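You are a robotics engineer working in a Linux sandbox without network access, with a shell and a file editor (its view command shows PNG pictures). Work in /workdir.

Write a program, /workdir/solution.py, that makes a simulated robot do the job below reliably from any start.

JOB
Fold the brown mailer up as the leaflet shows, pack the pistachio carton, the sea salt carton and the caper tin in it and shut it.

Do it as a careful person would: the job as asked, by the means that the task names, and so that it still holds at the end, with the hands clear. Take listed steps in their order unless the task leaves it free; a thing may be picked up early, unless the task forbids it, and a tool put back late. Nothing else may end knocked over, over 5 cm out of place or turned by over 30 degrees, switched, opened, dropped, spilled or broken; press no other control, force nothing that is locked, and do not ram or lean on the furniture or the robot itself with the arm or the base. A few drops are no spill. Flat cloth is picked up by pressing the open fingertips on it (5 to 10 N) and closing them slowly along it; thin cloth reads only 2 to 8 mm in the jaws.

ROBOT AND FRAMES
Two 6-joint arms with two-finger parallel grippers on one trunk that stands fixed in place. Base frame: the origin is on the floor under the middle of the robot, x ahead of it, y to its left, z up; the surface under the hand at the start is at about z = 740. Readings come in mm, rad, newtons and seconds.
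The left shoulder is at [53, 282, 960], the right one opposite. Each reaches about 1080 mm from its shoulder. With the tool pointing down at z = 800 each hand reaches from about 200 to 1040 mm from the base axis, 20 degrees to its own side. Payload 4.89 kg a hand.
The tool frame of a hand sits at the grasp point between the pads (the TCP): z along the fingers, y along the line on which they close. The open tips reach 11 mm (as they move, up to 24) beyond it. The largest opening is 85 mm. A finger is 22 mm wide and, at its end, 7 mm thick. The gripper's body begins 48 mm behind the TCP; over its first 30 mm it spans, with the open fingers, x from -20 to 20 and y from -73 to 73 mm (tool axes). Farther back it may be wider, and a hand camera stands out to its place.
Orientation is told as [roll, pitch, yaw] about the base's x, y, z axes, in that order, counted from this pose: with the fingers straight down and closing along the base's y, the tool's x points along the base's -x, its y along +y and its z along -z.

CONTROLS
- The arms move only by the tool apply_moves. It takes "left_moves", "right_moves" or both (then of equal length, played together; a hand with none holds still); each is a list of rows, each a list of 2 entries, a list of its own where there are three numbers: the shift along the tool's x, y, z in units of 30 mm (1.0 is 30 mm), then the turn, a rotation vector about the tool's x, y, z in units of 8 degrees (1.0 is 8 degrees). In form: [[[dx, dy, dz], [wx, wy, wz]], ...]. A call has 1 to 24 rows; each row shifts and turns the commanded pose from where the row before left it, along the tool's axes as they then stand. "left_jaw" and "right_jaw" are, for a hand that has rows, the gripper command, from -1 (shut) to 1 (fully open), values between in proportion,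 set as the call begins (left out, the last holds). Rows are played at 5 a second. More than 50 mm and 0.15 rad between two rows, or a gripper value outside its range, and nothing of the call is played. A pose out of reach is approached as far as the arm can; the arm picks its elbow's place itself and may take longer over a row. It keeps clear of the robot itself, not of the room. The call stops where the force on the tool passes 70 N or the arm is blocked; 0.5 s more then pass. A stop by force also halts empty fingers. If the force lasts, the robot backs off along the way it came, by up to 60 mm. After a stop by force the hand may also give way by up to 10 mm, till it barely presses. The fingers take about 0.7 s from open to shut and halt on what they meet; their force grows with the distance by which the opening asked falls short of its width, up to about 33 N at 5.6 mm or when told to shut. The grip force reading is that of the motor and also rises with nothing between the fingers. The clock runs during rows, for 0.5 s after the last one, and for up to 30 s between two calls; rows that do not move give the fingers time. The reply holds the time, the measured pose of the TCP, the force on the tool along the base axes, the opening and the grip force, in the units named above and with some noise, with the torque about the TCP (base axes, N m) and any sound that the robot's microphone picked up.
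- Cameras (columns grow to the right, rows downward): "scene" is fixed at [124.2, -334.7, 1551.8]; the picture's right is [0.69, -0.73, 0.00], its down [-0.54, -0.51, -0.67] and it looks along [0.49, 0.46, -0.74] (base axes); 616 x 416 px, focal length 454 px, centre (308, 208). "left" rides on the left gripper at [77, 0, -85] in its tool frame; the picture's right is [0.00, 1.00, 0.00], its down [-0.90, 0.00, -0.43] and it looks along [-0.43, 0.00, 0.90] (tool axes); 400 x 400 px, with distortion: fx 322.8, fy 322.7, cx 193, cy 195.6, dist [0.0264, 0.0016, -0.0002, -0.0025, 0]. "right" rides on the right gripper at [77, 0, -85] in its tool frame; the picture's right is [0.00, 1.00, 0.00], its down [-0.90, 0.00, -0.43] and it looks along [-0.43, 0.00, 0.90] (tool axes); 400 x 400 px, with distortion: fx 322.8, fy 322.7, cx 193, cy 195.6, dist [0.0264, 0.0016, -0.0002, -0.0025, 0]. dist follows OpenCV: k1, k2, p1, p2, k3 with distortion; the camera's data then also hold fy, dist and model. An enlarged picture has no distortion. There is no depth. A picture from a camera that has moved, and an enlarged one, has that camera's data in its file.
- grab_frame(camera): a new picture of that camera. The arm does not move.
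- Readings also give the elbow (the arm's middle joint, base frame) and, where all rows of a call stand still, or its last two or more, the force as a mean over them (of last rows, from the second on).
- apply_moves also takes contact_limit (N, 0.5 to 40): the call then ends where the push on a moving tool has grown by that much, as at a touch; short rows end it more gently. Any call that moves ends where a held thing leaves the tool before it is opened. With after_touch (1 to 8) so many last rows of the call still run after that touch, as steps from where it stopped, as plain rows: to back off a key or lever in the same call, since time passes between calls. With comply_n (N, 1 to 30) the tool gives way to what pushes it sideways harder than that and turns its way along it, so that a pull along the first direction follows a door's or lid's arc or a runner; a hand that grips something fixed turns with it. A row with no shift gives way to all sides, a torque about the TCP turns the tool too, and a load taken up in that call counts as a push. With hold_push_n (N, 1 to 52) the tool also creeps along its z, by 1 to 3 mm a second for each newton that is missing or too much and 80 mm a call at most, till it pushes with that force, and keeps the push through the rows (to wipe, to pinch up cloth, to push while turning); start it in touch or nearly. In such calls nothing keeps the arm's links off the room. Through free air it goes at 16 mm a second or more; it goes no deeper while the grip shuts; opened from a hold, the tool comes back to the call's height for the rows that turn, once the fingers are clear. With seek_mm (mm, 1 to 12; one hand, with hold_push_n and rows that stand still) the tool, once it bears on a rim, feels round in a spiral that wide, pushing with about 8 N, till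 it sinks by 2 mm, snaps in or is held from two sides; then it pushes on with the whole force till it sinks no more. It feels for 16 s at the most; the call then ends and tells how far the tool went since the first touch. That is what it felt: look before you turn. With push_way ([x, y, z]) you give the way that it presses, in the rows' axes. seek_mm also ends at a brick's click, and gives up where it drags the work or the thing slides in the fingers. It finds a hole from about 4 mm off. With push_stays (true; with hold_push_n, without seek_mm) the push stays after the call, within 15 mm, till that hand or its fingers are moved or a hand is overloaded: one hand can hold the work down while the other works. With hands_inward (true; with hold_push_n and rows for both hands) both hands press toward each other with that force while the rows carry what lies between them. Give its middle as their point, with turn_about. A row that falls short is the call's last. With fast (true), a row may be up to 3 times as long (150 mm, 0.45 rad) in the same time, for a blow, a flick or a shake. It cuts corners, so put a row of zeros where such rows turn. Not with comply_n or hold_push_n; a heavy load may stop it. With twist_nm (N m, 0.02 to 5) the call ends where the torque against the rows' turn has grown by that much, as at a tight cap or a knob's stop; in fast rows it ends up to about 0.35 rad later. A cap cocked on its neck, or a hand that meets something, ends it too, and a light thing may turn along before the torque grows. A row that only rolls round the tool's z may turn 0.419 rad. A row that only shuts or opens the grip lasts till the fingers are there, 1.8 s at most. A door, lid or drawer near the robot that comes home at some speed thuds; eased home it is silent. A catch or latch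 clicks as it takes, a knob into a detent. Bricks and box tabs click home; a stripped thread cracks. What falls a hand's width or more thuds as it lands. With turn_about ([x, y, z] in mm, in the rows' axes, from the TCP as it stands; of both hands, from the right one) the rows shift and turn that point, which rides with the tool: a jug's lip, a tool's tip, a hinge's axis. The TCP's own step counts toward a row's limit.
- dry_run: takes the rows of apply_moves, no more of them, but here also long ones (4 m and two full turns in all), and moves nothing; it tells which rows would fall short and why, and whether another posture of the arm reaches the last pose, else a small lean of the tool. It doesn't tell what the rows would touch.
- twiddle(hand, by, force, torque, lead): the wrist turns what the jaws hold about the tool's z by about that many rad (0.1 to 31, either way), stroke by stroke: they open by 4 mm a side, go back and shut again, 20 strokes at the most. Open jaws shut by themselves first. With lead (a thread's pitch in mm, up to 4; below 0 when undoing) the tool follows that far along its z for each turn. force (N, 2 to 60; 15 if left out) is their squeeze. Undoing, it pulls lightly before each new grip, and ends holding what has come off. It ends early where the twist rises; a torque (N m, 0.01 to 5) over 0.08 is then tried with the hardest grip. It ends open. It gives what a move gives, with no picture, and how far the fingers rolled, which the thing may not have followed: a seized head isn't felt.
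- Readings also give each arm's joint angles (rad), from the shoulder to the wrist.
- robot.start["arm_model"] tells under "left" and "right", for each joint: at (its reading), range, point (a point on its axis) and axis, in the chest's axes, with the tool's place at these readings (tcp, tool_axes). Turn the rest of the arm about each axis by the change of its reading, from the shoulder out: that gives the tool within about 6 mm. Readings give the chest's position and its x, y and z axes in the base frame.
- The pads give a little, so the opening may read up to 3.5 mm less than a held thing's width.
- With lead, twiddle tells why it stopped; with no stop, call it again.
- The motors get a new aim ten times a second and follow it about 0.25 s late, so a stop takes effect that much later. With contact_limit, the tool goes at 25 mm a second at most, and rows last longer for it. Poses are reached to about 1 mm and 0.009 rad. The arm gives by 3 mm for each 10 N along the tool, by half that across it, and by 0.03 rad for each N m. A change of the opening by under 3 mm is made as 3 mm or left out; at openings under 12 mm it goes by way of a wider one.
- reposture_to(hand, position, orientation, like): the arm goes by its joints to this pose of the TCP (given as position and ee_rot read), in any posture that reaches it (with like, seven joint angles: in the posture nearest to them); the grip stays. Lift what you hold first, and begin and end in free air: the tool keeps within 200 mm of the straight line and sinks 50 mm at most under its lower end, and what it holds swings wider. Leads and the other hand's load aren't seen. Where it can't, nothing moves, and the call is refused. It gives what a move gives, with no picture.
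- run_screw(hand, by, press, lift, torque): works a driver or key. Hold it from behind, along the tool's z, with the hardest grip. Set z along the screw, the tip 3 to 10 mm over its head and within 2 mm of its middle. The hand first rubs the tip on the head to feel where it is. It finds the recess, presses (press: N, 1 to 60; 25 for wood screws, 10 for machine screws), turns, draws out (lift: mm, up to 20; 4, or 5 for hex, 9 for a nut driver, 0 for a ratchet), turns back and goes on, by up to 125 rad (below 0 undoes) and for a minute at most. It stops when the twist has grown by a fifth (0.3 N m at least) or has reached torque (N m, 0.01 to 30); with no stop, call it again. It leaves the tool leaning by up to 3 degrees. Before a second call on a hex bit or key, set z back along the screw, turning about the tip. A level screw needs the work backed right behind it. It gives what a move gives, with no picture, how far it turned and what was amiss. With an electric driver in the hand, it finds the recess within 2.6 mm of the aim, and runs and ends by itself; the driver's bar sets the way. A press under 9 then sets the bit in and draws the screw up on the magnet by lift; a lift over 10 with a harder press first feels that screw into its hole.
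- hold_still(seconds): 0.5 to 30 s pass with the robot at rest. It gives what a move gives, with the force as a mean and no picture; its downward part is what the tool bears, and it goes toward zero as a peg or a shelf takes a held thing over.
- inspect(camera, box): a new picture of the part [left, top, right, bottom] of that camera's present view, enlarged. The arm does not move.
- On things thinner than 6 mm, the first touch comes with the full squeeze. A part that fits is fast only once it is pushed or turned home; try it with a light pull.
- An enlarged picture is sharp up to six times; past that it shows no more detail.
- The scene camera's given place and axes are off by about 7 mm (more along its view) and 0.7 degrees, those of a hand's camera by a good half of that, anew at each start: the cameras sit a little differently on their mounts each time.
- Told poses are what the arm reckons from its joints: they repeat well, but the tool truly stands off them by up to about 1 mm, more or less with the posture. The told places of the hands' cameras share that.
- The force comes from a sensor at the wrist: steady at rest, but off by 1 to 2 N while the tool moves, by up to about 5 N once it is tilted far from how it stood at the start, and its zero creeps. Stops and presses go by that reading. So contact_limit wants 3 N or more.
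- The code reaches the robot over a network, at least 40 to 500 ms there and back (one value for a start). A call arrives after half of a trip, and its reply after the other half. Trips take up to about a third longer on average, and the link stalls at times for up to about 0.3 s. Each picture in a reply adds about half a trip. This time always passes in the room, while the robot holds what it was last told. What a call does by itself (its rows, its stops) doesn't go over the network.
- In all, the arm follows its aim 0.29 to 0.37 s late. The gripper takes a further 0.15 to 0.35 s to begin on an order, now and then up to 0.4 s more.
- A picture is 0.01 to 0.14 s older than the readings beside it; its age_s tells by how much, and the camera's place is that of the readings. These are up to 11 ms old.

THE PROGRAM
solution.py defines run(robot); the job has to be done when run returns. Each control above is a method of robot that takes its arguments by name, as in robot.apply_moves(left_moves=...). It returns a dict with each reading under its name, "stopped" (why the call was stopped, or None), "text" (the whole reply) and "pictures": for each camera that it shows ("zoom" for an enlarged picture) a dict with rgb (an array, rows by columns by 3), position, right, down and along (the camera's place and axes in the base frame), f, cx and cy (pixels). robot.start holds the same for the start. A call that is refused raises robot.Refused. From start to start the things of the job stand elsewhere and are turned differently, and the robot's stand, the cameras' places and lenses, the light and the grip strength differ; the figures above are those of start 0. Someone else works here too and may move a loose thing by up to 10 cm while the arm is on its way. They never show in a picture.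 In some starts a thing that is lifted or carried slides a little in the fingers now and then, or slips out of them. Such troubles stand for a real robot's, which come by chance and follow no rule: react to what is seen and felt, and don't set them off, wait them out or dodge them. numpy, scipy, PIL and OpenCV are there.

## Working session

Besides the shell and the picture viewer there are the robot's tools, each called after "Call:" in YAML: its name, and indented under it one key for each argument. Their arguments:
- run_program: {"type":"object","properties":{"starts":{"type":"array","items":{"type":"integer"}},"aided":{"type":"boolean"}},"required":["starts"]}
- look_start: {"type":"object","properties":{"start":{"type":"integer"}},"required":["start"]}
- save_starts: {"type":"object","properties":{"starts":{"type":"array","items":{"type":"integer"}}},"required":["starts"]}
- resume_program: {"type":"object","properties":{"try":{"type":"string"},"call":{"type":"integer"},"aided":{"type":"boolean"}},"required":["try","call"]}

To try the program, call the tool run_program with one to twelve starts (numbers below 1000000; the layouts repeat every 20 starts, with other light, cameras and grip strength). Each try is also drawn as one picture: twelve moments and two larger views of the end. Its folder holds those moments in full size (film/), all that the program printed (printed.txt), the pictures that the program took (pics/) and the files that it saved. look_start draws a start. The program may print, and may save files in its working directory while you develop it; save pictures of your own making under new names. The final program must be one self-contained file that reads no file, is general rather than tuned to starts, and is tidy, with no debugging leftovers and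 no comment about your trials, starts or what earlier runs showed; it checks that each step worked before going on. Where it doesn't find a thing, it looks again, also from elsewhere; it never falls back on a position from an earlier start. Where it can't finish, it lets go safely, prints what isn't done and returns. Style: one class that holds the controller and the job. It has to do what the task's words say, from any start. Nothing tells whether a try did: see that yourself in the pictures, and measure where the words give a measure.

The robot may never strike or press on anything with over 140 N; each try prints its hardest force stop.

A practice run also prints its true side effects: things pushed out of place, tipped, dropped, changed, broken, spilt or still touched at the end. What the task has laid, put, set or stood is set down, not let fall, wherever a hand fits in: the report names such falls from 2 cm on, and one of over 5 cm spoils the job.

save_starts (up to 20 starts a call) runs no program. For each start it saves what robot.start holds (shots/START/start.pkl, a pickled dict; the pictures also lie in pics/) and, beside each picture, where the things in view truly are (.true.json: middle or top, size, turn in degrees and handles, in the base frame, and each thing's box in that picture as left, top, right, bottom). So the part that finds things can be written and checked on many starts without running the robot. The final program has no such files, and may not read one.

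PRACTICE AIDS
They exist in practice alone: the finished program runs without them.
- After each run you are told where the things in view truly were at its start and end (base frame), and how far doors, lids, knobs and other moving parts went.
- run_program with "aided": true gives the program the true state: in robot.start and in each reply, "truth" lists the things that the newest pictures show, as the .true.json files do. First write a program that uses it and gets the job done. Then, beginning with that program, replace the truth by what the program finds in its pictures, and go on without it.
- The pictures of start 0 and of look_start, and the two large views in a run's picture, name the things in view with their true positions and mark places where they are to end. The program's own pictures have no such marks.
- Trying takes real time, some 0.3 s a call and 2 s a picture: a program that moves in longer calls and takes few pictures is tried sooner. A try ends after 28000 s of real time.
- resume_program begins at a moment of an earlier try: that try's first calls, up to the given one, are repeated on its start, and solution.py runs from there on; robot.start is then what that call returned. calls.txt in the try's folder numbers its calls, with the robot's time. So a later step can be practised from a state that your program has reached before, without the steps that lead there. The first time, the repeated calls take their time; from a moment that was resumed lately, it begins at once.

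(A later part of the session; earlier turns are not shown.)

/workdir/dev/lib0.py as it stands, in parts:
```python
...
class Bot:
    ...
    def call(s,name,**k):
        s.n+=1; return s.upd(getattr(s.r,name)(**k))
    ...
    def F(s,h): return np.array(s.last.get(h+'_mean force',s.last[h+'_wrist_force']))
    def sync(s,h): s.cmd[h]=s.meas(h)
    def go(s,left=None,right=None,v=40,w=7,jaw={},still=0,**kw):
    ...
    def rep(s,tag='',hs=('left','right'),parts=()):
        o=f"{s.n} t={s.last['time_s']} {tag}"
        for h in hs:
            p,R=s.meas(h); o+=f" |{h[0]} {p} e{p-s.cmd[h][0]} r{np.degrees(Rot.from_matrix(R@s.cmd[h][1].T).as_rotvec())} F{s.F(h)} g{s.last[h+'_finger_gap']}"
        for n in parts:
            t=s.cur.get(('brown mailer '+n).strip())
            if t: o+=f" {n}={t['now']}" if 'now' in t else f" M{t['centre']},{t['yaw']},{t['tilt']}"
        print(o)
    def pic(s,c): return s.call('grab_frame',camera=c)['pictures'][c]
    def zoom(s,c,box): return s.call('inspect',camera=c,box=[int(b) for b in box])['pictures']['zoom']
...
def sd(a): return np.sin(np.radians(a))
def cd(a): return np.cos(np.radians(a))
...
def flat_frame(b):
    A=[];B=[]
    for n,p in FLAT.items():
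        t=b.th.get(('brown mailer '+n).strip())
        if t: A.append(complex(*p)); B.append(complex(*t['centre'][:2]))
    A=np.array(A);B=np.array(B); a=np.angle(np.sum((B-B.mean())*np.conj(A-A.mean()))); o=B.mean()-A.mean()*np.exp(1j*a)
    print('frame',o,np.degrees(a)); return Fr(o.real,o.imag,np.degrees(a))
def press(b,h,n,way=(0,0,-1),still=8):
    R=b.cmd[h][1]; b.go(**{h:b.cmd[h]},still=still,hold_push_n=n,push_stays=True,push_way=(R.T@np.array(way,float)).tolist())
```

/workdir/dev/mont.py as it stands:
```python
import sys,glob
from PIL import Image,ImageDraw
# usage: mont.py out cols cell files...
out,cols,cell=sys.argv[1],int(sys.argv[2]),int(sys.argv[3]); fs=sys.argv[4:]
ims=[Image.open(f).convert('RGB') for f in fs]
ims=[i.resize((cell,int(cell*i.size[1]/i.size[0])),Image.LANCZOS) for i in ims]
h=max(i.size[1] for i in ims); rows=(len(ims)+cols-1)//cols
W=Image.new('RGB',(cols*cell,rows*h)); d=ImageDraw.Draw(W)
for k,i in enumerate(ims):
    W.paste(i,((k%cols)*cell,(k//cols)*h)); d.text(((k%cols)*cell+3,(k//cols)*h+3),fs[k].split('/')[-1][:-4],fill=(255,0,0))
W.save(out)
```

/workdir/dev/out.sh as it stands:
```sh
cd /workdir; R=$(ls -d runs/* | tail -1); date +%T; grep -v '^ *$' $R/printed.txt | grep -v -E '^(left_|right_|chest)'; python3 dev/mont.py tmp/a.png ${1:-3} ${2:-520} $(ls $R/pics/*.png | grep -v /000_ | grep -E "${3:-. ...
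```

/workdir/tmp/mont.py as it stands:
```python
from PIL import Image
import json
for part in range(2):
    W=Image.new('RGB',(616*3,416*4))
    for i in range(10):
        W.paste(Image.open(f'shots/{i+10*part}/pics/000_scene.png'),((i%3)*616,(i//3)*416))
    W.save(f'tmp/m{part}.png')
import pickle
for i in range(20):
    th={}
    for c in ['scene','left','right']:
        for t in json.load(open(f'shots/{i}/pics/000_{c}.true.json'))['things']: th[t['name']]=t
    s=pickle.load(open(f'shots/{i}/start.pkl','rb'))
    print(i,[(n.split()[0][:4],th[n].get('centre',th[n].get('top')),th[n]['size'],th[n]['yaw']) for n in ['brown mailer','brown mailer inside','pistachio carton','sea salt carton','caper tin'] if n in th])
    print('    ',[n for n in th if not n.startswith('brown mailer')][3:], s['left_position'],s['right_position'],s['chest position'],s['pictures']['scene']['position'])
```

```bash
cd /workdir; cat > dev/e2.py <<'E'
def run(robot):
    b=Bot(robot); M=flat_frame(b); P=M.pose
    FW=['','front wall']; z=0.0
    def arc(a,r=67,pre=0): return P([-25,-64-r*cd(a)-1.5*sd(a)-11+pre*cd(a),z+r*sd(a)+pre*sd(a)])
    def ang(): return b.cur['brown mailer front wall']['now']
    for y in (-141,-137,-135,-133,-132,-131):
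        b.go(left=P([-25,y,z]),still=2); b.rep(y,['left'],parts=FW)
        if b.F('left')[0]<-16: break
    pre=y+64+68.5+11
    for a in (4,8,11,14,17,20,25,30,40):
        b.go(left=arc(a,68.5,pre),still=2,v=3); b.rep(a,['left'],parts=FW)
        if a>10 and ang()<a/2-3: break
    p,R=b.cmd['left']; b.go(left=(p+[-40,0,0],R),still=3,v=10); b.rep('off',parts=FW)
    b.call('hold_still',seconds=3); b.rep('wait',[],parts=FW)
    if ang()>10:
        zl=(0,sd(40),-cd(40)); tip=(-11,0,24)
        b.go(left=[P([-25,-150,30],zl,tip=tip),P([-25,-150,15],zl,tip=tip)])
        def ar2(a,r=52): return P([-25,-62-r*cd(a)-1.5*sd(a),r*sd(a)],zl,tip=tip)
        for a in (20,30,40,50,60,70,80,90,85,80,75,70,60,50,40,30):
            b.go(left=ar2(a),still=2,v=5); b.rep(a,['left'],parts=FW)
        for i in range(3): b.call('hold_still',seconds=5); b.rep('wait',[],parts=FW)
    b.zoom('scene',[200,150,450,400])
    print(' '*3000)
E
cat dev/lib0.py dev/e2.py > solution.py
```

```text
(no output)
```

Call:
resume_program:
  try: "009_start8"
  call: 5
  aided: true

```text
start 8: the program ran to its end; ended at 34 s after 13 calls; force stops 0; side effects: kit is still touched; picture: runs/010_start8/film.png
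truly, at the start (base frame, mm): brown mailer middle [512.0, 212.0, 741.0], turned -93.0 degrees; pistachio carton middle [619.0, -320.0, 759.0], turned 28.0 degrees; brown mailer inside top [516.0, 212.0, 743.0], turned -93.0 degrees; sea salt carton middle [577.0, -252.0, 758.0], turned 31.0 degrees; caper tin middle [533.0, -179.0, 758.0], turned 31.0 degrees; red parts board middle [577.0, -252.0, 744.0], turned 31.0 degrees; brown mailer back wall middle [610.0, 208.0, 741.0], turned to -0.0 degrees (shut 90.0, open 0.0); brown mailer front wall middle [414.0, 217.0, 741.0], turned to 0.0 degrees (shut 90.0, open 0.0); brown mailer left outer wall middle [518.0, 350.0, 741.0], turned to 0.0 degrees (shut 90.0, open 0.0); brown mailer right outer wall middle [506.0, 75.0, 741.0], turned to 0.0 degrees (shut 90.0, open 0.0); brown mailer left back ear middle [614.0, 337.0, 741.0], turned to 0.0 degrees (shut 90.0, open 0.0); brown mailer left front ear middle [421.0, 345.0, 741.0], turned to -0.0 degrees (shut 90.0, open 0.0); brown mailer right back ear middle [603.0, 79.0, 741.0], turned to 0.0 degrees (shut 90.0, open 0.0); brown mailer right front ear middle [410.0, 88.0, 741.0], turned to -0.0 degrees (shut 90.0, open 0.0); brown mailer left wall top middle [520.0, 387.0, 741.0], turned to 0.0 degrees (shut 90.0, open 0.0); brown mailer right wall top middle [504.0, 38.0, 741.0], turned to 0.0 degrees (shut 90.0, open 0.0)
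truly, at the end (base frame, mm): brown mailer middle [519.0, 213.0, 741.0], turned -93.0 degrees; pistachio carton middle [619.0, -320.0, 759.0], turned 28.0 degrees; brown mailer inside top [523.0, 213.0, 743.0], turned -93.0 degrees; sea salt carton middle [577.0, -252.0, 758.0], turned 31.0 degrees; brown mailer back wall middle [617.0, 207.0, 742.0], turned to 0.0 degrees (shut 90.0, open 0.0); brown mailer front wall middle [422.0, 219.0, 742.0], turned to 0.0 degrees (shut 90.0, open 0.0); brown mailer right back ear middle [608.0, 79.0, 742.0], turned to 0.1 degrees (shut 90.0, open 0.0); brown mailer right outer wall middle [511.0, 76.0, 742.0], turned to 0.0 degrees (shut 90.0, open 0.0); brown mailer left front ear middle [431.0, 348.0, 742.0], turned to 0.0 degrees (shut 90.0, open 0.0); brown mailer right wall top middle [509.0, 39.0, 742.0], turned to -0.0 degrees (shut 90.0, open 0.0); brown mailer lid middle [714.0, 201.0, 742.0], turned to -0.0 degrees (shut 90.0, open 0.0); brown mailer right front ear middle [415.0, 91.0, 742.0], turned to 0.0 degrees (shut 90.0, open 0.0); brown mailer left back ear middle [624.0, 336.0, 742.0], turned to 0.0 degrees (shut 90.0, open 0.0); brown mailer right lid wing middle [707.0, 84.0, 742.0], turned to 0.0 degrees (shut 90.0, open 0.0); brown mailer left outer wall middle [528.0, 350.0, 742.0], turned to 0.1 degrees (shut 90.0, open 0.0); brown mailer right inner wall middle [507.0, 2.0, 742.0], turned to -0.0 degrees (shut 90.0, open 0.0)
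truly, parts that move: brown mailer back wall turns from 90 (shut) to 0 (open) degrees: -0 at the start, -0 to -0 on the way, 0 at the end; brown mailer front wall turns from 90 (shut) to 0 (open) degrees: 0 at the start, 0 to 11.6 on the way, 0 at the end; brown mailer left outer wall turns from 90 (shut) to 0 (open) degrees: 0 at the start, 0 to 0.1 on the way, 0.1 at the end; brown mailer right outer wall turns from 90 (shut) to 0 (open) degrees: 0 at the start, 0 to 0.1 on the way, 0 at the end; brown mailer left back ear turns from 90 (shut) to 0 (open) degrees: 0 at the start, 0 to 0 on the way, 0 at the end; brown mailer left front ear turns from 90 (shut) to 0 (open) degrees: -0 at the start, -0 to -0 on the way, 0 at the end; brown mailer right back ear turns from 90 (shut) to 0 (open) degrees: 0 at the start, 0 to 0.1 on the way, 0.1 at the end; brown mailer right front ear turns from 90 (shut) to 0 (open) degrees: -0 at the start, -0 to -0 on the way, 0 at the end
```

```bash
bash /workdir/dev/out.sh 3 500 zoom
```

```text
05:13:17
frame (512.9371624080785+213.5619969555999j) -92.487702052909
1 t=12.9 -141 |l [371.8 244.6 764. ] e[-1.4 -0.1  0. ] r[-0.2  0.4  0.2] F[-4.8 -1.   0.9] g0.0 M[513.0, 214.0, 741.0],-93.0,0 front wall=0.1
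2 t=14.4 -137 |l [373.8 245.2 764. ] e[-3.4  0.7  0. ] r[0.  0.7 0.3] F[-10.5   1.6   1.7] g0.0 M[515.0, 213.0, 741.0],-93.0,0 front wall=-0.0
3 t=15.9 -135 |l [375.4 245.2 764. ] e[-3.7  0.8  0. ] r[0.1 0.8 0.3] F[-12.3   3.2   1.6] g0.0 M[516.0, 213.0, 741.0],-93.0,0 front wall=0.0
4 t=17.4 -133 |l [376.7 245.3 764.1] e[-4.4  1.   0.1] r[0.2 1.  0.3] F[-14.7   3.6   2.4] g0.0 M[517.0, 213.0, 741.0],-93.0,0 front wall=0.1
5 t=18.9 -132 |l [376.9 245.4 764.1] e[-5.2  1.1  0.1] r[0.2 1.  0.3] F[-15.7   3.5   2.5] g0.0 M[518.0, 213.0, 741.0],-93.0,0 front wall=0.1
6 t=20.4 -131 |l [378.8 245.6 764.2] e[-4.3  1.4  0.2] r[0.2 0.9 0.3] F[-14.3   3.4   2.5] g0.0 M[519.0, 213.0, 741.0],-94.0,0 front wall=0.0
7 t=22.1 4 |l [378.9 245.3 768.3] e[-4.3  1.1 -1.4] r[0.2 1.  0.3] F[-12.1   3.   -0.4] g0.0 M[519.0, 213.0, 741.0],-94.0,0 front wall=3.9
8 t=23.9 8 |l [379.8 245.2 774. ] e[-3.7  1.  -1.3] r[0.2 0.9 0.3] F[-11.7   3.   -1.3] g0.0 M[519.0, 213.0, 741.0],-94.0,0 front wall=8.6
9 t=25.6 11 |l [380.6 245.3 777.5] e[-3.3  1.1 -2. ] r[0.2 1.  0.3] F[-12.1   2.9  -1.4] g0.0 M[519.0, 213.0, 741.0],-94.0,0 front wall=11.6
10 t=27.3 14 |l [384.8 244.1 783.9] e[ 0.4 -0.1  0.3] r[0.  0.  0.3] F[-2.7  0.1 -0.3] g0.0 M[520.0, 213.0, 741.0],-94.0,0 front wall=0.0
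11 t=29.6 off |l [344.7 244.4 784. ] e[0.3 0.2 0.4] r[0.  0.1 0.3] F[ 0.1 -0.5 -0.2] g0.0 |r [559.8 177.2 768.8] e[ 2.9 -1.1 -0.2] r[ 0.1 -1.2 -0.3] F[ 0.  -6.1 38.8] g31.9 M[519.0, 213.0, 741.0],-94.0,0 front wall=0.0
12 t=33.4 wait M[519.0, 213.0, 741.0],-93.0,0 front wall=0.0
```

```bash
cd /workdir; cat > dev/e2.py <<'E'
def run(robot):
    b=Bot(robot); M=flat_frame(b); P=M.pose
    zr=(-sd(35),0,-cd(35)); xr=(1,0,0); FW=['','front wall']
    zl=(0,sd(4),-cd(4)); xl=(-1,0,0)
    def ang(): return b.cur['brown mailer front wall']['now']
    b.go(left=P([-25,-165,250]),right=P([200,20,200],zr,xr)); b.pic('left')
    sg=-np.sign(np.cross(zl,xl)[1]); tip=(0,42.5*sg,11)
    b.go(left=P([-50,-138,12],zl,xl,tip),right=P([40,0,13],zr,xr,(0,0,11))); b.rep('',parts=FW)
    press(b,'right',40,still=10); b.rep('touch',['right'])
    z=0.7
    b.go(left=P([-50,-138,z],zl,xl,tip),still=1); b.rep(z,['left'])
    for y in (-132,-130,-128,-127,-126,-125):
        b.go(left=P([-50,y,z],zl,xl,tip),still=2); b.rep(y,['left'],parts=FW)
        if b.F('left')[0]<-8: break
    pre=y+64+68.5
    def arc(a,r=68.5): return P([-50,-64-(r-pre)*cd(a)-1.5*sd(a),z+(r-2)*sd(a)],(0,sd(4+a*.6),-cd(4+a*.6)),xl,tip)
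    for a in (4,8,11,14,17,20,25,30,35,40,50,60,70,80,90,85,80,75,70,65,60,50,40):
        b.go(left=arc(a),still=2,v=3); b.rep(a,['left'],parts=FW)
        if a>10 and ang()<3: break
    p,R=b.cmd['left']; b.go(left=(p+[-40,0,0],R),still=3,v=10); b.rep('off',parts=FW)
    for i in range(3): b.call('hold_still',seconds=3); b.rep('wait',[],parts=FW)
    b.zoom('scene',[200,150,450,400])
    print(' '*3000)
E
cat dev/lib0.py dev/e2.py > solution.py; for g in egl osmesa; do MUJOCO_GL=$g python3 -c "
import mujoco
m=mujoco.MjModel.from_xml_string('<mujoco><worldbody><geom size=\"1\"/></worldbody></mujoco>');r=mujoco.Renderer(m);print('ok')" 2>&1 | tail -1; done
```

```text
AttributeError: 'NoneType' object has no attribute 'eglQueryString'
AttributeError: 'NoneType' object has no attribute 'glGetError'
```

Call:
run_program:
  starts: [8]
  aided: true

```text
start 8: the program ran to its end; ended at 42 s after 19 calls; force stops 0; side effects: kit is still touched; picture: runs/011_start8/film.png
truly, at the start (base frame, mm): brown mailer middle [512.0, 212.0, 741.0], turned -93.0 degrees; pistachio carton middle [619.0, -320.0, 759.0], turned 28.0 degrees; brown mailer inside top [516.0, 212.0, 743.0], turned -93.0 degrees; sea salt carton middle [577.0, -252.0, 758.0], turned 31.0 degrees; caper tin middle [533.0, -179.0, 758.0], turned 31.0 degrees; red parts board middle [577.0, -252.0, 744.0], turned 31.0 degrees; brown mailer back wall middle [610.0, 208.0, 741.0], turned to -0.0 degrees (shut 90.0, open 0.0); brown mailer front wall middle [414.0, 217.0, 741.0], turned to 0.0 degrees (shut 90.0, open 0.0); brown mailer left outer wall middle [518.0, 350.0, 741.0], turned to 0.0 degrees (shut 90.0, open 0.0); brown mailer right outer wall middle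 [506.0, 75.0, 741.0], turned to 0.0 degrees (shut 90.0, open 0.0); brown mailer left back ear middle [614.0, 337.0, 741.0], turned to 0.0 degrees (shut 90.0, open 0.0); brown mailer left front ear middle [421.0, 345.0, 741.0], turned to -0.0 degrees (shut 90.0, open 0.0); brown mailer right back ear middle [603.0, 79.0, 741.0], turned to 0.0 degrees (shut 90.0, open 0.0); brown mailer right front ear middle [410.0, 88.0, 741.0], turned to -0.0 degrees (shut 90.0, open 0.0); brown mailer left wall top middle [520.0, 387.0, 741.0], turned to 0.0 degrees (shut 90.0, open 0.0); brown mailer right wall top middle [504.0, 38.0, 741.0], turned to 0.0 degrees (shut 90.0, open 0.0)
truly, at the end (base frame, mm): brown mailer middle [512.0, 213.0, 741.0], turned -92.0 degrees; pistachio carton middle [619.0, -320.0, 759.0], turned 28.0 degrees; brown mailer inside top [516.0, 212.0, 743.0], turned -92.0 degrees; sea salt carton middle [577.0, -252.0, 758.0], turned 31.0 degrees; caper tin middle [533.0, -179.0, 758.0], turned 31.0 degrees; brown mailer front wall middle [415.0, 217.0, 741.0], turned to 0.0 degrees (shut 90.0, open 0.0); brown mailer left front ear middle [421.0, 345.0, 742.0], turned to 0.0 degrees (shut 90.0, open 0.0); brown mailer right outer wall middle [507.0, 75.0, 741.0], turned to 0.0 degrees (shut 90.0, open 0.0); brown mailer back wall middle [611.0, 208.0, 741.0], turned to 0.0 degrees (shut 90.0, open 0.0); brown mailer right back ear middle [604.0, 80.0, 742.0], turned to 0.0 degrees (shut 90.0, open 0.0); brown mailer right front ear middle [410.0, 88.0, 742.0], turned to 0.0 degrees (shut 90.0, open 0.0); brown mailer right wall top middle [505.0, 38.0, 742.0], turned to -0.0 degrees (shut 90.0, open 0.0); brown mailer left outer wall middle [518.0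, 350.0, 741.0], turned to 0.0 degrees (shut 90.0, open 0.0); brown mailer right inner wall middle [503.0, 1.0, 742.0], turned to -0.0 degrees (shut 90.0, open 0.0); brown mailer left wall top middle [520.0, 387.0, 742.0], turned to -0.0 degrees (shut 90.0, open 0.0); brown mailer lid middle [707.0, 204.0, 742.0], turned to -0.0 degrees (shut 90.0, open 0.0)
truly, parts that move: brown mailer back wall turns from 90 (shut) to 0 (open) degrees: -0 at the start, -0 to -0 on the way, 0 at the end; brown mailer front wall turns from 90 (shut) to 0 (open) degrees: 0 at the start, 0 to 0 on the way, 0 at the end; brown mailer left outer wall turns from 90 (shut) to 0 (open) degrees: 0 at the start, 0 to 0 on the way, 0 at the end; brown mailer right outer wall turns from 90 (shut) to 0 (open) degrees: 0 at the start, 0 to 0 on the way, 0 at the end; brown mailer left back ear turns from 90 (shut) to 0 (open) degrees: 0 at the start, 0 to 0 on the way, 0 at the end; brown mailer left front ear turns from 90 (shut) to 0 (open) degrees: -0 at the start, -0 to -0 on the way, 0 at the end; brown mailer right back ear turns from 90 (shut) to 0 (open) degrees: 0 at the start, 0 to 0 on the way, 0 at the end; brown mailer right front ear turns from 90 (shut) to 0 (open) degrees: -0 at the start, -0 to -0 on the way, 0 at the end
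```

```bash
bash /workdir/dev/out.sh 3 500 zoom
```

```text
05:15:21
frame (512+212.36363636363637j) -92.53287918601154
3 t=7.6  |l [417.4 266.7 766.5] e[-0.5  0.1  0.6] r[-0.2 -0.   0.1] F[0.3 0.1 0.1] g85.1 |r [510.1 166.2 762.1] e[0.1 0.1 0.1] r[ 0. -0.  0.] F[-1.7 -0.7  0. ] g85.1 M[512.0, 212.0, 741.0],-93.0,0 front wall=0.0
4 t=10.7 touch |r [510.8 166.1 758.4] e[ 0.8  0.  -3.6] r[ 0.7 -0.   0. ] F[-7.9 -4.4 31.9] g85.6
5 t=12.9 0.7 |l [417.5 266.1 754.9] e[-0.4 -0.5  0.3] r[-0.1 -0.1  0.2] F[0.1 0.4 0.3] g85.1
6 t=14.4 -132 |l [423.9 266.1 754.8] e[-0.  -0.2  0.2] r[-0.2 -0.1  0.2] F[-0.2 -0.1 -0.3] g85.1 M[512.0, 212.0, 741.0],-93.0,0 front wall=0.0
7 t=15.9 -130 |l [425.  266.1 755. ] e[-0.9 -0.1  0.4] r[-0.1  0.1  0.2] F[-1.5 -0.   1.7] g85.1 M[512.0, 213.0, 741.0],-92.0,0 front wall=-0.0
8 t=17.4 -128 |l [427.1 265.8 756.2] e[-0.8 -0.3  1.6] r[-0.1  0.3  0.2] F[-3.9  0.1  4.7] g85.6 M[512.0, 213.0, 741.0],-92.0,0 front wall=-0.0
9 t=18.9 -127 |l [428.2 266.1 755.9] e[-0.7  0.   1.3] r[-0.1  0.3  0.2] F[-3.7  0.3  4.8] g85.6 M[512.0, 213.0, 741.0],-92.0,0 front wall=-0.0
10 t=20.4 -126 |l [429.5 265.8 756.3] e[-0.4 -0.2  1.7] r[-0.1  0.3  0.2] F[-3.3  0.3  4.9] g85.6 M[512.0, 213.0, 741.0],-92.0,0 front wall=-0.0
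11 t=21.9 -125 |l [430.5 265.6 756.4] e[-0.4 -0.4  1.8] r[-0.1  0.3  0.2] F[-3.4  0.2  4.6] g85.6 M[512.0, 213.0, 741.0],-92.0,0 front wall=-0.0
12 t=23.9 4 |l [430.2 265.4 760.5] e[-0.1 -0.6 -0.5] r[0.1 0.2 0.1] F[ 0.2 -0.2 -0.4] g85.1 M[512.0, 213.0, 741.0],-92.0,0 front wall=0.0
13 t=25.8 8 |l [430.1 265.7 767.8] e[ 0.1 -0.3  0.5] r[0.2 0.3 0.2] F[ 0.2  0.1 -0.4] g85.1 M[512.0, 213.0, 741.0],-92.0,0 front wall=0.0
14 t=27.5 11 |l [429.3 265.6 772. ] e[-0.6 -0.4 -0. ] r[-0.1 -0.1  0.1] F[ 0.3 -0.1 -0.6] g85.1 M[512.0, 213.0, 741.0],-92.0,0 front wall=0.0
15 t=29.8 off |l [390.  265.6 772.4] e[ 0.1 -0.4  0.4] r[-0.1 -0.1  0.1] F[ 0.3 -0.1 -0.2] g85.1 |r [511.2 166.2 758.4] e[ 1.2  0.1 -3.6] r[0.7 0.1 0.2] F[-8.2 -4.4 39.7] g85.6 M[512.0, 213.0, 741.0],-92.0,0 front wall=0.0
16 t=33.6 wait M[512.0, 213.0, 741.0],-92.0,0 front wall=0.0
17 t=37.4 wait M[512.0, 213.0, 741.0],-92.0,0 front wall=0.0
18 t=41.2 wait M[512.0, 213.0, 741.0],-92.0,0 front wall=0.0
```

```bash
cd /workdir; cat > dev/e2.py <<'E'
def run(robot):
    b=Bot(robot); M=flat_frame(b); P=M.pose
    FW=['','front wall']
    zl=(0,sd(4),-cd(4)); xl=(-1,0,0)
    def ang(): return b.cur['brown mailer front wall']['now']
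    sg=-np.sign(np.cross(zl,xl)[1]); tip=(0,42.5*sg,11)
    z=-0.7
    b.go(left=P([-50,-138,z],zl,xl,tip),still=1); b.rep(z,['left'])
    for y in (-132,-130,-128,-127,-126,-125):
        b.go(left=P([-50,y,z],zl,xl,tip),still=2); b.rep(y,['left'],parts=FW)
        if b.F('left')[0]<-10: break
    pre=y+64+68.5
    def arc(a,r=68.5): return P([-50,-64-(r-pre)*cd(a)-1.5*sd(a),z+(r-2)*sd(a)],(0,sd(4+a*.4),-cd(4+a*.4)),xl,tip)
    for a in (4,8,11,14,17,20,25,30,35,40,50,60,70,80,90,85,80,75,70,65,60,50,40):
        b.go(left=arc(a),still=2,v=3); b.rep(a,['left'],parts=FW[1:])
        if a>10 and ang()<3: break
    p,R=b.cmd['left']; b.go(left=(p+[-30,0,0],R),still=3,v=10); b.rep('off',parts=FW)
    for i in range(2): b.call('hold_still',seconds=3); b.rep('wait',[],parts=FW)
    if ang()<3:
        b.go(left=[P([-50,-160,100],zl,xl,tip),P([-200,-110,40])],jaw={'left':0})
        for nm,zz,xx,tp in (('flat',(0,0,-1),(0,-1,0),(0,0,24)),('x45',(0,1,-1),(0,-1,0),(11,0,24)),('y45',(1,0,-1),(0,-1,0),(0,7,24)),('y20',(sd(20),0,-cd(20)),(0,-1,0),(0,7,24))):
            if nm=='x45': zz,xx,tp=(0,-1,-1),(0,-1,0),(-11,0,24)
            b.go(left=[P([-200,-110,15],zz,xx,tp)]); b.go(left=P([-200,-110,-3.5],zz,xx,tp),v=4,still=3); b.rep(nm,['left']); b.go(left=[P([-200,-110,15],zz,xx,tp)])
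        b.go(left=[P([-150,-30,15])]); b.go(left=P([-150,-30,1]),v=4,still=3); b.rep('card',['left'])
    print(' '*3000)
E
cat dev/lib0.py dev/e2.py > solution.py
```

```text
(no output)
```

Call:
resume_program:
  try: "011_start8"
  call: 5
  aided: true

```text
start 8: the program ran to its end; ended at 71 s after 29 calls; force stops 0; side effects: kit is still touched; kit left side is still touched; picture: runs/012_start8/film.png
truly, at the start (base frame, mm): brown mailer middle [512.0, 212.0, 741.0], turned -93.0 degrees; pistachio carton middle [619.0, -320.0, 759.0], turned 28.0 degrees; brown mailer inside top [516.0, 212.0, 743.0], turned -93.0 degrees; sea salt carton middle [577.0, -252.0, 758.0], turned 31.0 degrees; caper tin middle [533.0, -179.0, 758.0], turned 31.0 degrees; red parts board middle [577.0, -252.0, 744.0], turned 31.0 degrees; brown mailer back wall middle [610.0, 208.0, 741.0], turned to -0.0 degrees (shut 90.0, open 0.0); brown mailer front wall middle [414.0, 217.0, 741.0], turned to 0.0 degrees (shut 90.0, open 0.0); brown mailer left outer wall middle [518.0, 350.0, 741.0], turned to 0.0 degrees (shut 90.0, open 0.0); brown mailer right outer wall middle [506.0, 75.0, 741.0], turned to 0.0 degrees (shut 90.0, open 0.0); brown mailer left back ear middle [614.0, 337.0, 741.0], turned to 0.0 degrees (shut 90.0, open 0.0); brown mailer left front ear middle [421.0, 345.0, 741.0], turned to -0.0 degrees (shut 90.0, open 0.0); brown mailer right back ear middle [603.0, 79.0, 741.0], turned to 0.0 degrees (shut 90.0, open 0.0); brown mailer right front ear middle [410.0, 88.0, 741.0], turned to -0.0 degrees (shut 90.0, open 0.0); brown mailer left wall top middle [520.0, 387.0, 741.0], turned to 0.0 degrees (shut 90.0,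 open 0.0); brown mailer right wall top middle [504.0, 38.0, 741.0], turned to 0.0 degrees (shut 90.0, open 0.0)
truly, at the end (base frame, mm): brown mailer middle [514.0, 212.0, 741.0], turned -93.0 degrees; pistachio carton middle [619.0, -320.0, 759.0], turned 28.0 degrees; brown mailer inside top [518.0, 212.0, 743.0], turned -93.0 degrees; sea salt carton middle [577.0, -252.0, 758.0], turned 31.0 degrees; caper tin middle [533.0, -179.0, 758.0], turned 31.0 degrees; brown mailer left outer wall middle [521.0, 350.0, 741.0], turned to -0.0 degrees (shut 90.0, open 0.0); brown mailer left wall top middle [523.0, 387.0, 742.0], turned to 0.1 degrees (shut 90.0, open 0.0); brown mailer left front ear middle [424.0, 346.0, 742.0], turned to 0.0 degrees (shut 90.0, open 0.0); brown mailer left inner wall middle [525.0, 424.0, 742.0], turned to -0.0 degrees (shut 90.0, open 0.0); brown mailer right outer wall middle [507.0, 75.0, 742.0], turned to 0.0 degrees (shut 90.0, open 0.0); brown mailer back wall middle [612.0, 207.0, 741.0], turned to 0.0 degrees (shut 90.0, open 0.0); brown mailer front wall middle [417.0, 217.0, 742.0], turned to 0.1 degrees (shut 90.0, open 0.0); brown mailer right back ear middle [604.0, 79.0, 742.0], turned to 0.0 degrees (shut 90.0, open 0.0); brown mailer right front ear middle [411.0, 89.0, 742.0], turned to 0.0 degrees (shut 90.0, open 0.0); brown mailer right wall top middle [505.0, 38.0, 742.0], turned to -0.0 degrees (shut 90.0, open 0.0); brown mailer left back ear middle [618.0, 336.0, 742.0], turned to 0.0 degrees (shut 90.0, open 0.0)
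truly, parts that move: brown mailer back wall turns from 90 (shut) to 0 (open) degrees: -0 at the start, -0 to -0 on the way, 0 at the end; brown mailer front wall turns from 90 (shut) to 0 (open) degrees: 0 at the start, 0 to 10.8 on the way, 0.1 at the end; brown mailer left outer wall turns from 90 (shut) to 0 (open) degrees: 0 at the start, 0 to 0 on the way, -0 at the end; brown mailer right outer wall turns from 90 (shut) to 0 (open) degrees: 0 at the start, 0 to 0 on the way, 0 at the end; brown mailer left back ear turns from 90 (shut) to 0 (open) degrees: 0 at the start, 0 to 0 on the way, 0 at the end; brown mailer left front ear turns from 90 (shut) to 0 (open) degrees: -0 at the start, -0 to -0 on the way, 0 at the end; brown mailer right back ear turns from 90 (shut) to 0 (open) degrees: 0 at the start, 0 to 0 on the way, 0 at the end; brown mailer right front ear turns from 90 (shut) to 0 (open) degrees: -0 at the start, -0 to -0 on the way, 0 at the end
```

```bash
bash /workdir/dev/out.sh 3 500 zoom 2>/dev/null
```

```text
05:18:04
frame (512.0268369166905+212.44623776728787j) -92.50016586645066
1 t=14.2 -0.7 |l [418.1 266.5 753.4] e[ 0.2 -0.1  0.2] r[ 0.3  0.7 -0.3] F[-0.3  0.3  3.6] g85.1
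2 t=15.7 -132 |l [424.6 266.6 753.6] e[0.7 0.3 0.4] r[ 0.3  0.5 -0.3] F[-0.1 -0.1  2.1] g85.1 M[512.0, 213.0, 741.0],-92.0,0 front wall=0.0
3 t=17.2 -130 |l [424.9 266.6 753.5] e[-1.   0.3  0.3] r[ 0.3  0.8 -0.3] F[-3.5  0.5  2.6] g85.1 M[512.0, 213.0, 741.0],-92.0,0 front wall=0.0
4 t=18.8 -128 |l [425.4 266.5 753.2] e[-2.5  0.3 -0. ] r[ 0.4  1.  -0.3] F[-8.2  0.8  3.5] g85.6 M[512.0, 212.0, 741.0],-93.0,0 front wall=0.0
5 t=20.3 -127 |l [425.6 266.6 753. ] e[-3.3  0.5 -0.2] r[ 0.5  1.1 -0.3] F[-9.   0.6  4.2] g85.6 M[513.0, 212.0, 741.0],-93.0,0 front wall=-0.0
6 t=21.9 -126 |l [426.3 266.9 752.9] e[-3.6  0.8 -0.3] r[ 0.5  1.2 -0.4] F[-10.4   0.9   4.9] g85.6 M[513.0, 212.0, 741.0],-93.0,0 front wall=-0.0
7 t=23.6 4 |l [427.2 266.9 757.4] e[-2.4  0.8 -1.6] r[ 0.4  0.7 -0.4] F[-7.5  4.6 -1.1] g85.6 front wall=2.6
8 t=25.3 8 |l [427.2 267.1 763. ] e[-2.3  1.  -1.8] r[ 0.3  0.5 -0.3] F[-8.3  1.9 -1.4] g85.6 front wall=6.1
9 t=27.0 11 |l [427.4 266.7 767.6] e[-2.2  0.6 -1.5] r[ 0.1  0.5 -0.2] F[-6.4  1.3 -1.6] g85.6 front wall=8.8
10 t=28.9 14 |l [427.7 266.7 771.6] e[-2.1  0.6 -1.7] r[ 0.3  0.6 -0.4] F[-4.7  0.6 -2.4] g85.1 front wall=10.8
11 t=30.6 17 |l [430.7 266.5 777.1] e[ 0.5  0.4 -0.4] r[ 0.1  0.3 -0. ] F[-0.7 -0.1 -0.8] g85.1 front wall=0.1
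12 t=32.7 off |l [400.9 266.2 777.2] e[ 0.7  0.1 -0.3] r[ 0.1  0.3 -0.1] F[ 0.7 -0.3 -0.3] g85.1 |r [512.8 165.9 758.2] e[ 1.9 -0.1 -0.2] r[ 0.   0.1 -0.2] F[-4.4 -4.7 39.1] g86.0 M[514.0, 212.0, 741.0],-93.0,0 front wall=0.1
13 t=36.6 wait M[514.0, 212.0, 741.0],-93.0,0 front wall=0.1
14 t=40.4 wait M[514.0, 212.0, 741.0],-93.0,0 front wall=0.1
17 t=47.9 flat |l [412.4 417.4 763.9] e[1.5 0.3 3.4] r[ 0.1 -0.  -0.4] F[-1.1 -1.4 10.2] g0.0
20 t=53.9 x45 |l [421.3 417.1 764.1] e[1.3 0.4 2.9] r[ 0.1  0.3 -0.4] F[-3.5  0.2 11.4] g0.0
23 t=60.2 y45 |l [412.9 429.1 759.9] e[1.5 0.  1.5] r[ 0.   0.1 -0.1] F[-1.2 -1.6  6.1] g0.0
26 t=65.6 y20 |l [412.6 418.9 763.5] e[1.7 0.2 2.1] r[-0.2  0.  -0.1] F[-0.5 -0.6  5.8] g0.0
29 t=70.7 card |l [489.9 363.5 766.5] e[ 1.3 -0.1  1.5] r[ 0.1 -0.1 -0.1] F[-1.1 -0.6  4.7] g0.0
```

```bash
cd /workdir; cat > dev/e2.py <<'E'
def run(robot):
    b=Bot(robot); M=flat_frame(b); P=M.pose
    FW=['','front wall']
    zl=(0,sd(4),-cd(4)); xl=(-1,0,0)
    def ang(): return b.cur['brown mailer front wall']['now']
    sg=-np.sign(np.cross(zl,xl)[1]); tip=(0,42.5*sg,11)
    z=-0.7
    b.go(left=[P([-50,-138,z],zl,xl,tip),P([-50,-132,z],zl,xl,tip)],still=1); b.rep(z,['left'])
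    kw=dict(hold_push_n=11,push_way=[0,-sg,0],push_stays=True)
    b.go(left=b.cmd['left'],still=6,**kw); b.rep('push',['left'],parts=FW); print(b.last['text'].split('chest axes')[1])
    def arc(a,r=68.5): return P([-50,-63.5-r*cd(a),z+r*sd(a)],(0,sd(4+a*.5),-cd(4+a*.5)),xl,tip)
    a0=0
    for a in (6,12,16,20,25,30,40,50,60):
        m=(a+a0)/2; R=b.cmd['left'][1]; kw['push_way']=(R.T@M.R@np.array([0,cd(m),-sd(m)])).tolist()
        b.go(left=[arc(q) for q in np.linspace(a0,a,6)[1:]],still=2,**kw); b.rep(a,['left'],parts=FW); a0=a
        if a>10 and ang()<3: break
    b.sync('left')
    p,R=b.cmd['left']; b.go(left=(p+[-30,0,0],R),still=3,v=10); b.rep('off',parts=FW)
    for i in range(2): b.call('hold_still',seconds=3); b.rep('wait',[],parts=FW)
    if ang()>10:
        zl=(0,sd(35),-cd(35)); tip=(-11,0,24); xl=(0,-1,0)
        p,R=b.cmd['left']
        b.go(left=[(p+[0,0,70],R),P([-70,-170,80],zl,xl,tip=tip),P([-70,-150,15],zl,xl,tip=tip)],jaw={'left':0})
        def ar2(a,r=52): return P([-70,-62.5-r*cd(a)-1.3*sd(a),1.3+r*sd(a)-1.3*cd(a)],zl,xl,tip=tip)
        for a in (20,30,40,50,60,70,80,90,85,80,75,70,60,50,40):
            b.go(left=ar2(a),still=2,v=5); b.rep(a,['left'],parts=FW[1:])
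        for i in range(3): b.call('hold_still',seconds=5); b.rep('wait',[],parts=FW)
    print(' '*3000)
E
cat dev/lib0.py dev/e2.py > solution.py
```

```text
(no output)
```

Call:
resume_program:
  try: "011_start8"
  call: 5
  aided: true

```text
start 8: the program ran to its end; ended at 34 s after 8 calls; force stops 0; side effects: kit is still touched; picture: runs/013_start8/film.png
truly, at the start (base frame, mm): brown mailer middle [512.0, 212.0, 741.0], turned -93.0 degrees; pistachio carton middle [619.0, -320.0, 759.0], turned 28.0 degrees; brown mailer inside top [516.0, 212.0, 743.0], turned -93.0 degrees; sea salt carton middle [577.0, -252.0, 758.0], turned 31.0 degrees; caper tin middle [533.0, -179.0, 758.0], turned 31.0 degrees; red parts board middle [577.0, -252.0, 744.0], turned 31.0 degrees; brown mailer back wall middle [610.0, 208.0, 741.0], turned to -0.0 degrees (shut 90.0, open 0.0); brown mailer front wall middle [414.0, 217.0, 741.0], turned to 0.0 degrees (shut 90.0, open 0.0); brown mailer left outer wall middle [518.0, 350.0, 741.0], turned to 0.0 degrees (shut 90.0, open 0.0); brown mailer right outer wall middle [506.0, 75.0, 741.0], turned to 0.0 degrees (shut 90.0, open 0.0); brown mailer left back ear middle [614.0, 337.0, 741.0], turned to 0.0 degrees (shut 90.0, open 0.0); brown mailer left front ear middle [421.0, 345.0, 741.0], turned to -0.0 degrees (shut 90.0, open 0.0); brown mailer right back ear middle [603.0, 79.0, 741.0], turned to 0.0 degrees (shut 90.0, open 0.0); brown mailer right front ear middle [410.0, 88.0, 741.0], turned to -0.0 degrees (shut 90.0, open 0.0); brown mailer left wall top middle [520.0, 387.0, 741.0], turned to 0.0 degrees (shut 90.0, open 0.0); brown mailer right wall top middle [504.0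, 38.0, 741.0], turned to 0.0 degrees (shut 90.0, open 0.0)
truly, at the end (base frame, mm): brown mailer middle [516.0, 212.0, 741.0], turned -94.0 degrees; pistachio carton middle [619.0, -320.0, 759.0], turned 28.0 degrees; brown mailer inside top [520.0, 211.0, 743.0], turned -94.0 degrees; sea salt carton middle [577.0, -252.0, 758.0], turned 31.0 degrees; caper tin middle [533.0, -179.0, 758.0], turned 31.0 degrees; brown mailer front wall middle [419.0, 218.0, 742.0], turned to 0.1 degrees (shut 90.0, open 0.0); brown mailer left front ear middle [428.0, 346.0, 742.0], turned to 0.0 degrees (shut 90.0, open 0.0); brown mailer right outer wall middle [508.0, 74.0, 742.0], turned to 0.1 degrees (shut 90.0, open 0.0); brown mailer back wall middle [614.0, 205.0, 742.0], turned to 0.0 degrees (shut 90.0, open 0.0); brown mailer right front ear middle [412.0, 89.0, 742.0], turned to 0.0 degrees (shut 90.0, open 0.0); brown mailer right back ear middle [605.0, 77.0, 742.0], turned to 0.0 degrees (shut 90.0, open 0.0); brown mailer right wall top middle [505.0, 37.0, 742.0], turned to 0.0 degrees (shut 90.0, open 0.0); brown mailer left outer wall middle [525.0, 349.0, 742.0], turned to 0.1 degrees (shut 90.0, open 0.0); brown mailer right inner wall middle [503.0, 0.0, 742.0], turned to -0.0 degrees (shut 90.0, open 0.0); brown mailer left wall top middle [528.0, 386.0, 742.0], turned to -0.0 degrees (shut 90.0, open 0.0); brown mailer left back ear middle [621.0, 334.0, 742.0], turned to 0.0 degrees (shut 90.0, open 0.0)
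truly, parts that move: brown mailer back wall turns from 90 (shut) to 0 (open) degrees: -0 at the start, -0 to -0 on the way, 0 at the end; brown mailer front wall turns from 90 (shut) to 0 (open) degrees: 0 at the start, 0 to 9.8 on the way, 0.1 at the end; brown mailer left outer wall turns from 90 (shut) to 0 (open) degrees: 0 at the start, 0 to 0.1 on the way, 0.1 at the end; brown mailer right outer wall turns from 90 (shut) to 0 (open) degrees: 0 at the start, 0 to 0.1 on the way, 0.1 at the end; brown mailer left back ear turns from 90 (shut) to 0 (open) degrees: 0 at the start, 0 to 0 on the way, 0 at the end; brown mailer left front ear turns from 90 (shut) to 0 (open) degrees: -0 at the start, -0 to -0 on the way, 0 at the end; brown mailer right back ear turns from 90 (shut) to 0 (open) degrees: 0 at the start, 0 to 0 on the way, 0 at the end; brown mailer right front ear turns from 90 (shut) to 0 (open) degrees: -0 at the start, -0 to -0 on the way, 0 at the end
```

```bash
bash /workdir/dev/out.sh 3 500 zoom 2>/dev/null
```

```text
05:19:47
frame (512.0268369166905+212.44623776728787j) -92.50016586645066
1 t=14.4 -0.7 |l [424.6 266.6 753.5] e[0.7 0.3 0.3] r[ 0.3  0.5 -0.3] F[ 0.6 -0.3  2.3] g85.1
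2 t=16.7 push |l [426.9 266.9 753.1] e[ 3.   0.6 -0.1] r[ 0.5  1.2 -0.6] F[-9.3  2.6  2.7] g85.6 M[513.0, 212.0, 741.0],-93.0,0 front wall=0.0
: [[1.0, 0.0, 0.001], [0.0, 1.0, 0.0002], [-0.001, -0.0002, 1.0]]
3 t=19.1 6 |l [427.7 267.2 760.7] e[ 4.2  0.8 -1.9] r[ 0.2  1.  -0.5] F[-10.7   4.8  -1.1] g85.6 M[514.0, 212.0, 741.0],-93.0,0 front wall=4.5
4 t=21.4 12 |l [429.1 266.7 769.7] e[ 5.4  0.4 -2.1] r[ 0.3  0.8 -0.8] F[-9.7  3.7 -1.3] g85.6 M[515.0, 212.0, 741.0],-93.0,0 front wall=9.8
5 t=23.6 16 |l [435.1 265.8 777.6] e[10.9 -0.5 -0.2] r[-0.1  0.2 -0.1] F[-4.4  1.9 -0.9] g85.1 M[516.0, 212.0, 741.0],-94.0,0 front wall=0.1
6 t=25.8 off |l [408.2 265.6 776.7] e[ 3.1 -0.2 -0.9] r[0. 0. 0.] F[ 0.8 -0.  -0.1] g85.1 |r [513.3 165.5 757.9] e[ 2.4 -0.5 -0.5] r[-0.1  0.  -0.6] F[-2.8 -5.2 38.4] g86.0 M[516.0, 212.0, 741.0],-94.0,0 front wall=0.1
7 t=29.6 wait M[516.0, 212.0, 741.0],-94.0,0 front wall=0.1
8 t=33.4 wait M[516.0, 212.0, 741.0],-94.0,0 front wall=0.1
```

```bash
cd /workdir; cat > dev/e2.py <<'E'
def run(robot):
    b=Bot(robot); M=flat_frame(b); P=M.pose
    FW=['left outer wall','left wall top','left inner wall']
    def ang(): return b.cur['brown mailer left outer wall']['now']
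    zl=(sd(4),0,-cd(4)); xl=(0,-1,0)
    sg=-np.sign(np.cross(zl,xl)[0]); tip=(0,42.5*sg,11)
    z=-0.7
    p,R=b.cmd['left']
    b.go(left=[(p+[0,60,40],R),P([-252,0,200],zl,xl,tip)]); b.pic('left')
    b.go(left=[P([-252,0,8],zl,xl,tip),P([-252,0,z],zl,xl,tip),P([-245,0,z],zl,xl,tip)],still=1); b.rep(z,['left'])
    kw=dict(hold_push_n=6,push_way=[0,-sg,0],push_stays=True)
    b.go(left=b.cmd['left'],still=6,**kw); b.rep('push',['left'],parts=FW)
    def arc(a,r=141): return P([-104-r*cd(a),0,z+r*sd(a)],(sd(4+a*.5),0,-cd(4+a*.5)),xl,tip)
    a0=0
    for a in (6,12,18,24,30,40,50,60):
        m=(a+a0)/2; R=b.cmd['left'][1]; kw['push_way']=(R.T@M.R@np.array([cd(m),0,-sd(m)])).tolist()
        b.go(left=[arc(q) for q in np.linspace(a0,a,6)[1:]],still=2,**kw); b.rep(a,['left'],parts=FW); a0=a
        if a>10 and ang()<2: break
    b.sync('left')
    p,R=b.cmd['left']; b.go(left=(p+[0,30,30],R),still=3,v=10); b.rep('off',['left'],parts=FW)
    for i in range(2): b.call('hold_still',seconds=3); b.rep('wait',[],parts=FW)
    b.pic('scene')
    print(' '*3000)
E
cat dev/lib0.py dev/e2.py > solution.py
```

```text
(no output)
```

Call:
resume_program:
  try: "011_start8"
  call: 5
  aided: true

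```text
start 8: the program ran to its end; ended at 45 s after 13 calls; force stops 0; side effects: kit is still touched; picture: runs/014_start8/film.png
truly, at the start (base frame, mm): brown mailer middle [512.0, 212.0, 741.0], turned -93.0 degrees; pistachio carton middle [619.0, -320.0, 759.0], turned 28.0 degrees; brown mailer inside top [516.0, 212.0, 743.0], turned -93.0 degrees; sea salt carton middle [577.0, -252.0, 758.0], turned 31.0 degrees; caper tin middle [533.0, -179.0, 758.0], turned 31.0 degrees; red parts board middle [577.0, -252.0, 744.0], turned 31.0 degrees; brown mailer back wall middle [610.0, 208.0, 741.0], turned to -0.0 degrees (shut 90.0, open 0.0); brown mailer front wall middle [414.0, 217.0, 741.0], turned to 0.0 degrees (shut 90.0, open 0.0); brown mailer left outer wall middle [518.0, 350.0, 741.0], turned to 0.0 degrees (shut 90.0, open 0.0); brown mailer right outer wall middle [506.0, 75.0, 741.0], turned to 0.0 degrees (shut 90.0, open 0.0); brown mailer left back ear middle [614.0, 337.0, 741.0], turned to 0.0 degrees (shut 90.0, open 0.0); brown mailer left front ear middle [421.0, 345.0, 741.0], turned to -0.0 degrees (shut 90.0, open 0.0); brown mailer right back ear middle [603.0, 79.0, 741.0], turned to 0.0 degrees (shut 90.0, open 0.0); brown mailer right front ear middle [410.0, 88.0, 741.0], turned to -0.0 degrees (shut 90.0, open 0.0); brown mailer left wall top middle [520.0, 387.0, 741.0], turned to 0.0 degrees (shut 90.0, open 0.0); brown mailer right wall top middle [504.0, 38.0, 741.0], turned to 0.0 degrees (shut 90.0, open 0.0)
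truly, at the end (base frame, mm): brown mailer middle [512.0, 213.0, 741.0], turned -92.0 degrees; pistachio carton middle [619.0, -320.0, 759.0], turned 28.0 degrees; brown mailer inside top [516.0, 212.0, 743.0], turned -92.0 degrees; sea salt carton middle [577.0, -252.0, 758.0], turned 31.0 degrees; caper tin middle [533.0, -179.0, 758.0], turned 31.0 degrees; brown mailer right outer wall middle [507.0, 75.0, 742.0], turned to 0.0 degrees (shut 90.0, open 0.0); brown mailer back wall middle [611.0, 208.0, 741.0], turned to 0.0 degrees (shut 90.0, open 0.0); brown mailer front wall middle [415.0, 217.0, 742.0], turned to 0.0 degrees (shut 90.0, open 0.0); brown mailer left inner wall middle [521.0, 424.0, 744.0], turned to -1.7 degrees (shut 90.0, open 0.0); brown mailer left wall top middle [520.0, 387.0, 742.0], turned to 4.6 degrees (shut 90.0, open 0.0); brown mailer right back ear middle [604.0, 80.0, 742.0], turned to 0.0 degrees (shut 90.0, open 0.0); brown mailer right front ear middle [410.0, 88.0, 742.0], turned to 0.0 degrees (shut 90.0, open 0.0); brown mailer left outer wall middle [518.0, 350.0, 742.0], turned to 0.0 degrees (shut 90.0, open 0.0); brown mailer right inner wall middle [503.0, 1.0, 742.0], turned to -0.0 degrees (shut 90.0, open 0.0); brown mailer left front ear middle [421.0, 345.0, 742.0], turned to 0.0 degrees (shut 90.0, open 0.0); brown mailer left back ear middle [615.0, 337.0, 742.0], turned to 0.0 degrees (shut 90.0, open 0.0)
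truly, parts that move: brown mailer back wall turns from 90 (shut) to 0 (open) degrees: -0 at the start, -0 to -0 on the way, 0 at the end; brown mailer front wall turns from 90 (shut) to 0 (open) degrees: 0 at the start, 0 to 0 on the way, 0 at the end; brown mailer left outer wall turns from 90 (shut) to 0 (open) degrees: 0 at the start, 0 to 7.7 on the way, 0 at the end; brown mailer right outer wall turns from 90 (shut) to 0 (open) degrees: 0 at the start, 0 to 0 on the way, 0 at the end; brown mailer left back ear turns from 90 (shut) to 0 (open) degrees: 0 at the start, 0 to 0 on the way, 0 at the end; brown mailer left front ear turns from 90 (shut) to 0 (open) degrees: -0 at the start, -0 to -0 on the way, 0 at the end; brown mailer right back ear turns from 90 (shut) to 0 (open) degrees: 0 at the start, 0 to 0 on the way, 0 at the end; brown mailer right front ear turns from 90 (shut) to 0 (open) degrees: -0 at the start, -0 to -0 on the way, 0 at the end
```

```bash
bash /workdir/dev/out.sh 3 500 scene 2>/dev/null
```

```text
05:22:34
frame (512.0268369166905+212.44623776728787j) -92.50016586645066
3 t=19.8 -0.7 |l [521.9 415.5 753.8] e[ 1.  -0.1  0.6] r[ 0.3 -0.1 -0.5] F[-0.4  0.9  1.8] g85.1
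4 t=22.1 push |l [522.  413.6 753.6] e[ 1.1 -2.   0.4] r[ 0.4 -0.  -0.4] F[0.2 4.5 0.9] g85.1 left outer wall=-0.0 left wall top=-0.0 left inner wall=-0.0
5 t=24.5 6 |l [521.7 412.8 770.5] e[ 0.8 -2.8  0.4] r[ 0.5 -0.1 -0.5] F[0.9 4.7 0.1] g85.1 left outer wall=1.3 left wall top=4.9 left inner wall=4.8
6 t=26.8 12 |l [521.7 410.1 786.7] e[ 0.9 -4.1 -0.1] r[ 0.8 -0.  -0.3] F[-0.1  5.2  0.9] g85.6 left outer wall=4.3 left wall top=7.9 left inner wall=7.7
7 t=29.1 18 |l [521.6 405.3 803.3] e[ 0.9 -6.1  0.2] r[ 0.5 -0.1 -0.3] F[-0.9  4.7  1.1] g85.1 left outer wall=5.8 left wall top=12.8 left inner wall=12.5
8 t=31.5 24 |l [521.  398.6 818.1] e[ 0.5 -8.6 -0.8] r[ 0.7 -0.  -0.4] F[0.3 4.4 1.3] g85.1 left outer wall=7.7 left wall top=19.2 left inner wall=14.7
9 t=33.8 30 |l [520.7 385.  829.7] e[  0.4 -16.8  -4.3] r[ 0.1  0.1 -0.3] F[ 0.  -0.4  0.3] g85.1 left outer wall=0.0 left wall top=4.6 left inner wall=-1.7
10 t=36.4 off |l [520.5 412.9 858.9] e[-0.2 -2.1 -0.8] r[0. 0. 0.] F[-0.2 -1.   0.2] g85.1 left outer wall=0.0 left wall top=4.6 left inner wall=-1.7
11 t=40.2 wait left outer wall=0.0 left wall top=4.6 left inner wall=-1.7
12 t=44.0 wait left outer wall=0.0 left wall top=4.6 left inner wall=-1.7
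```

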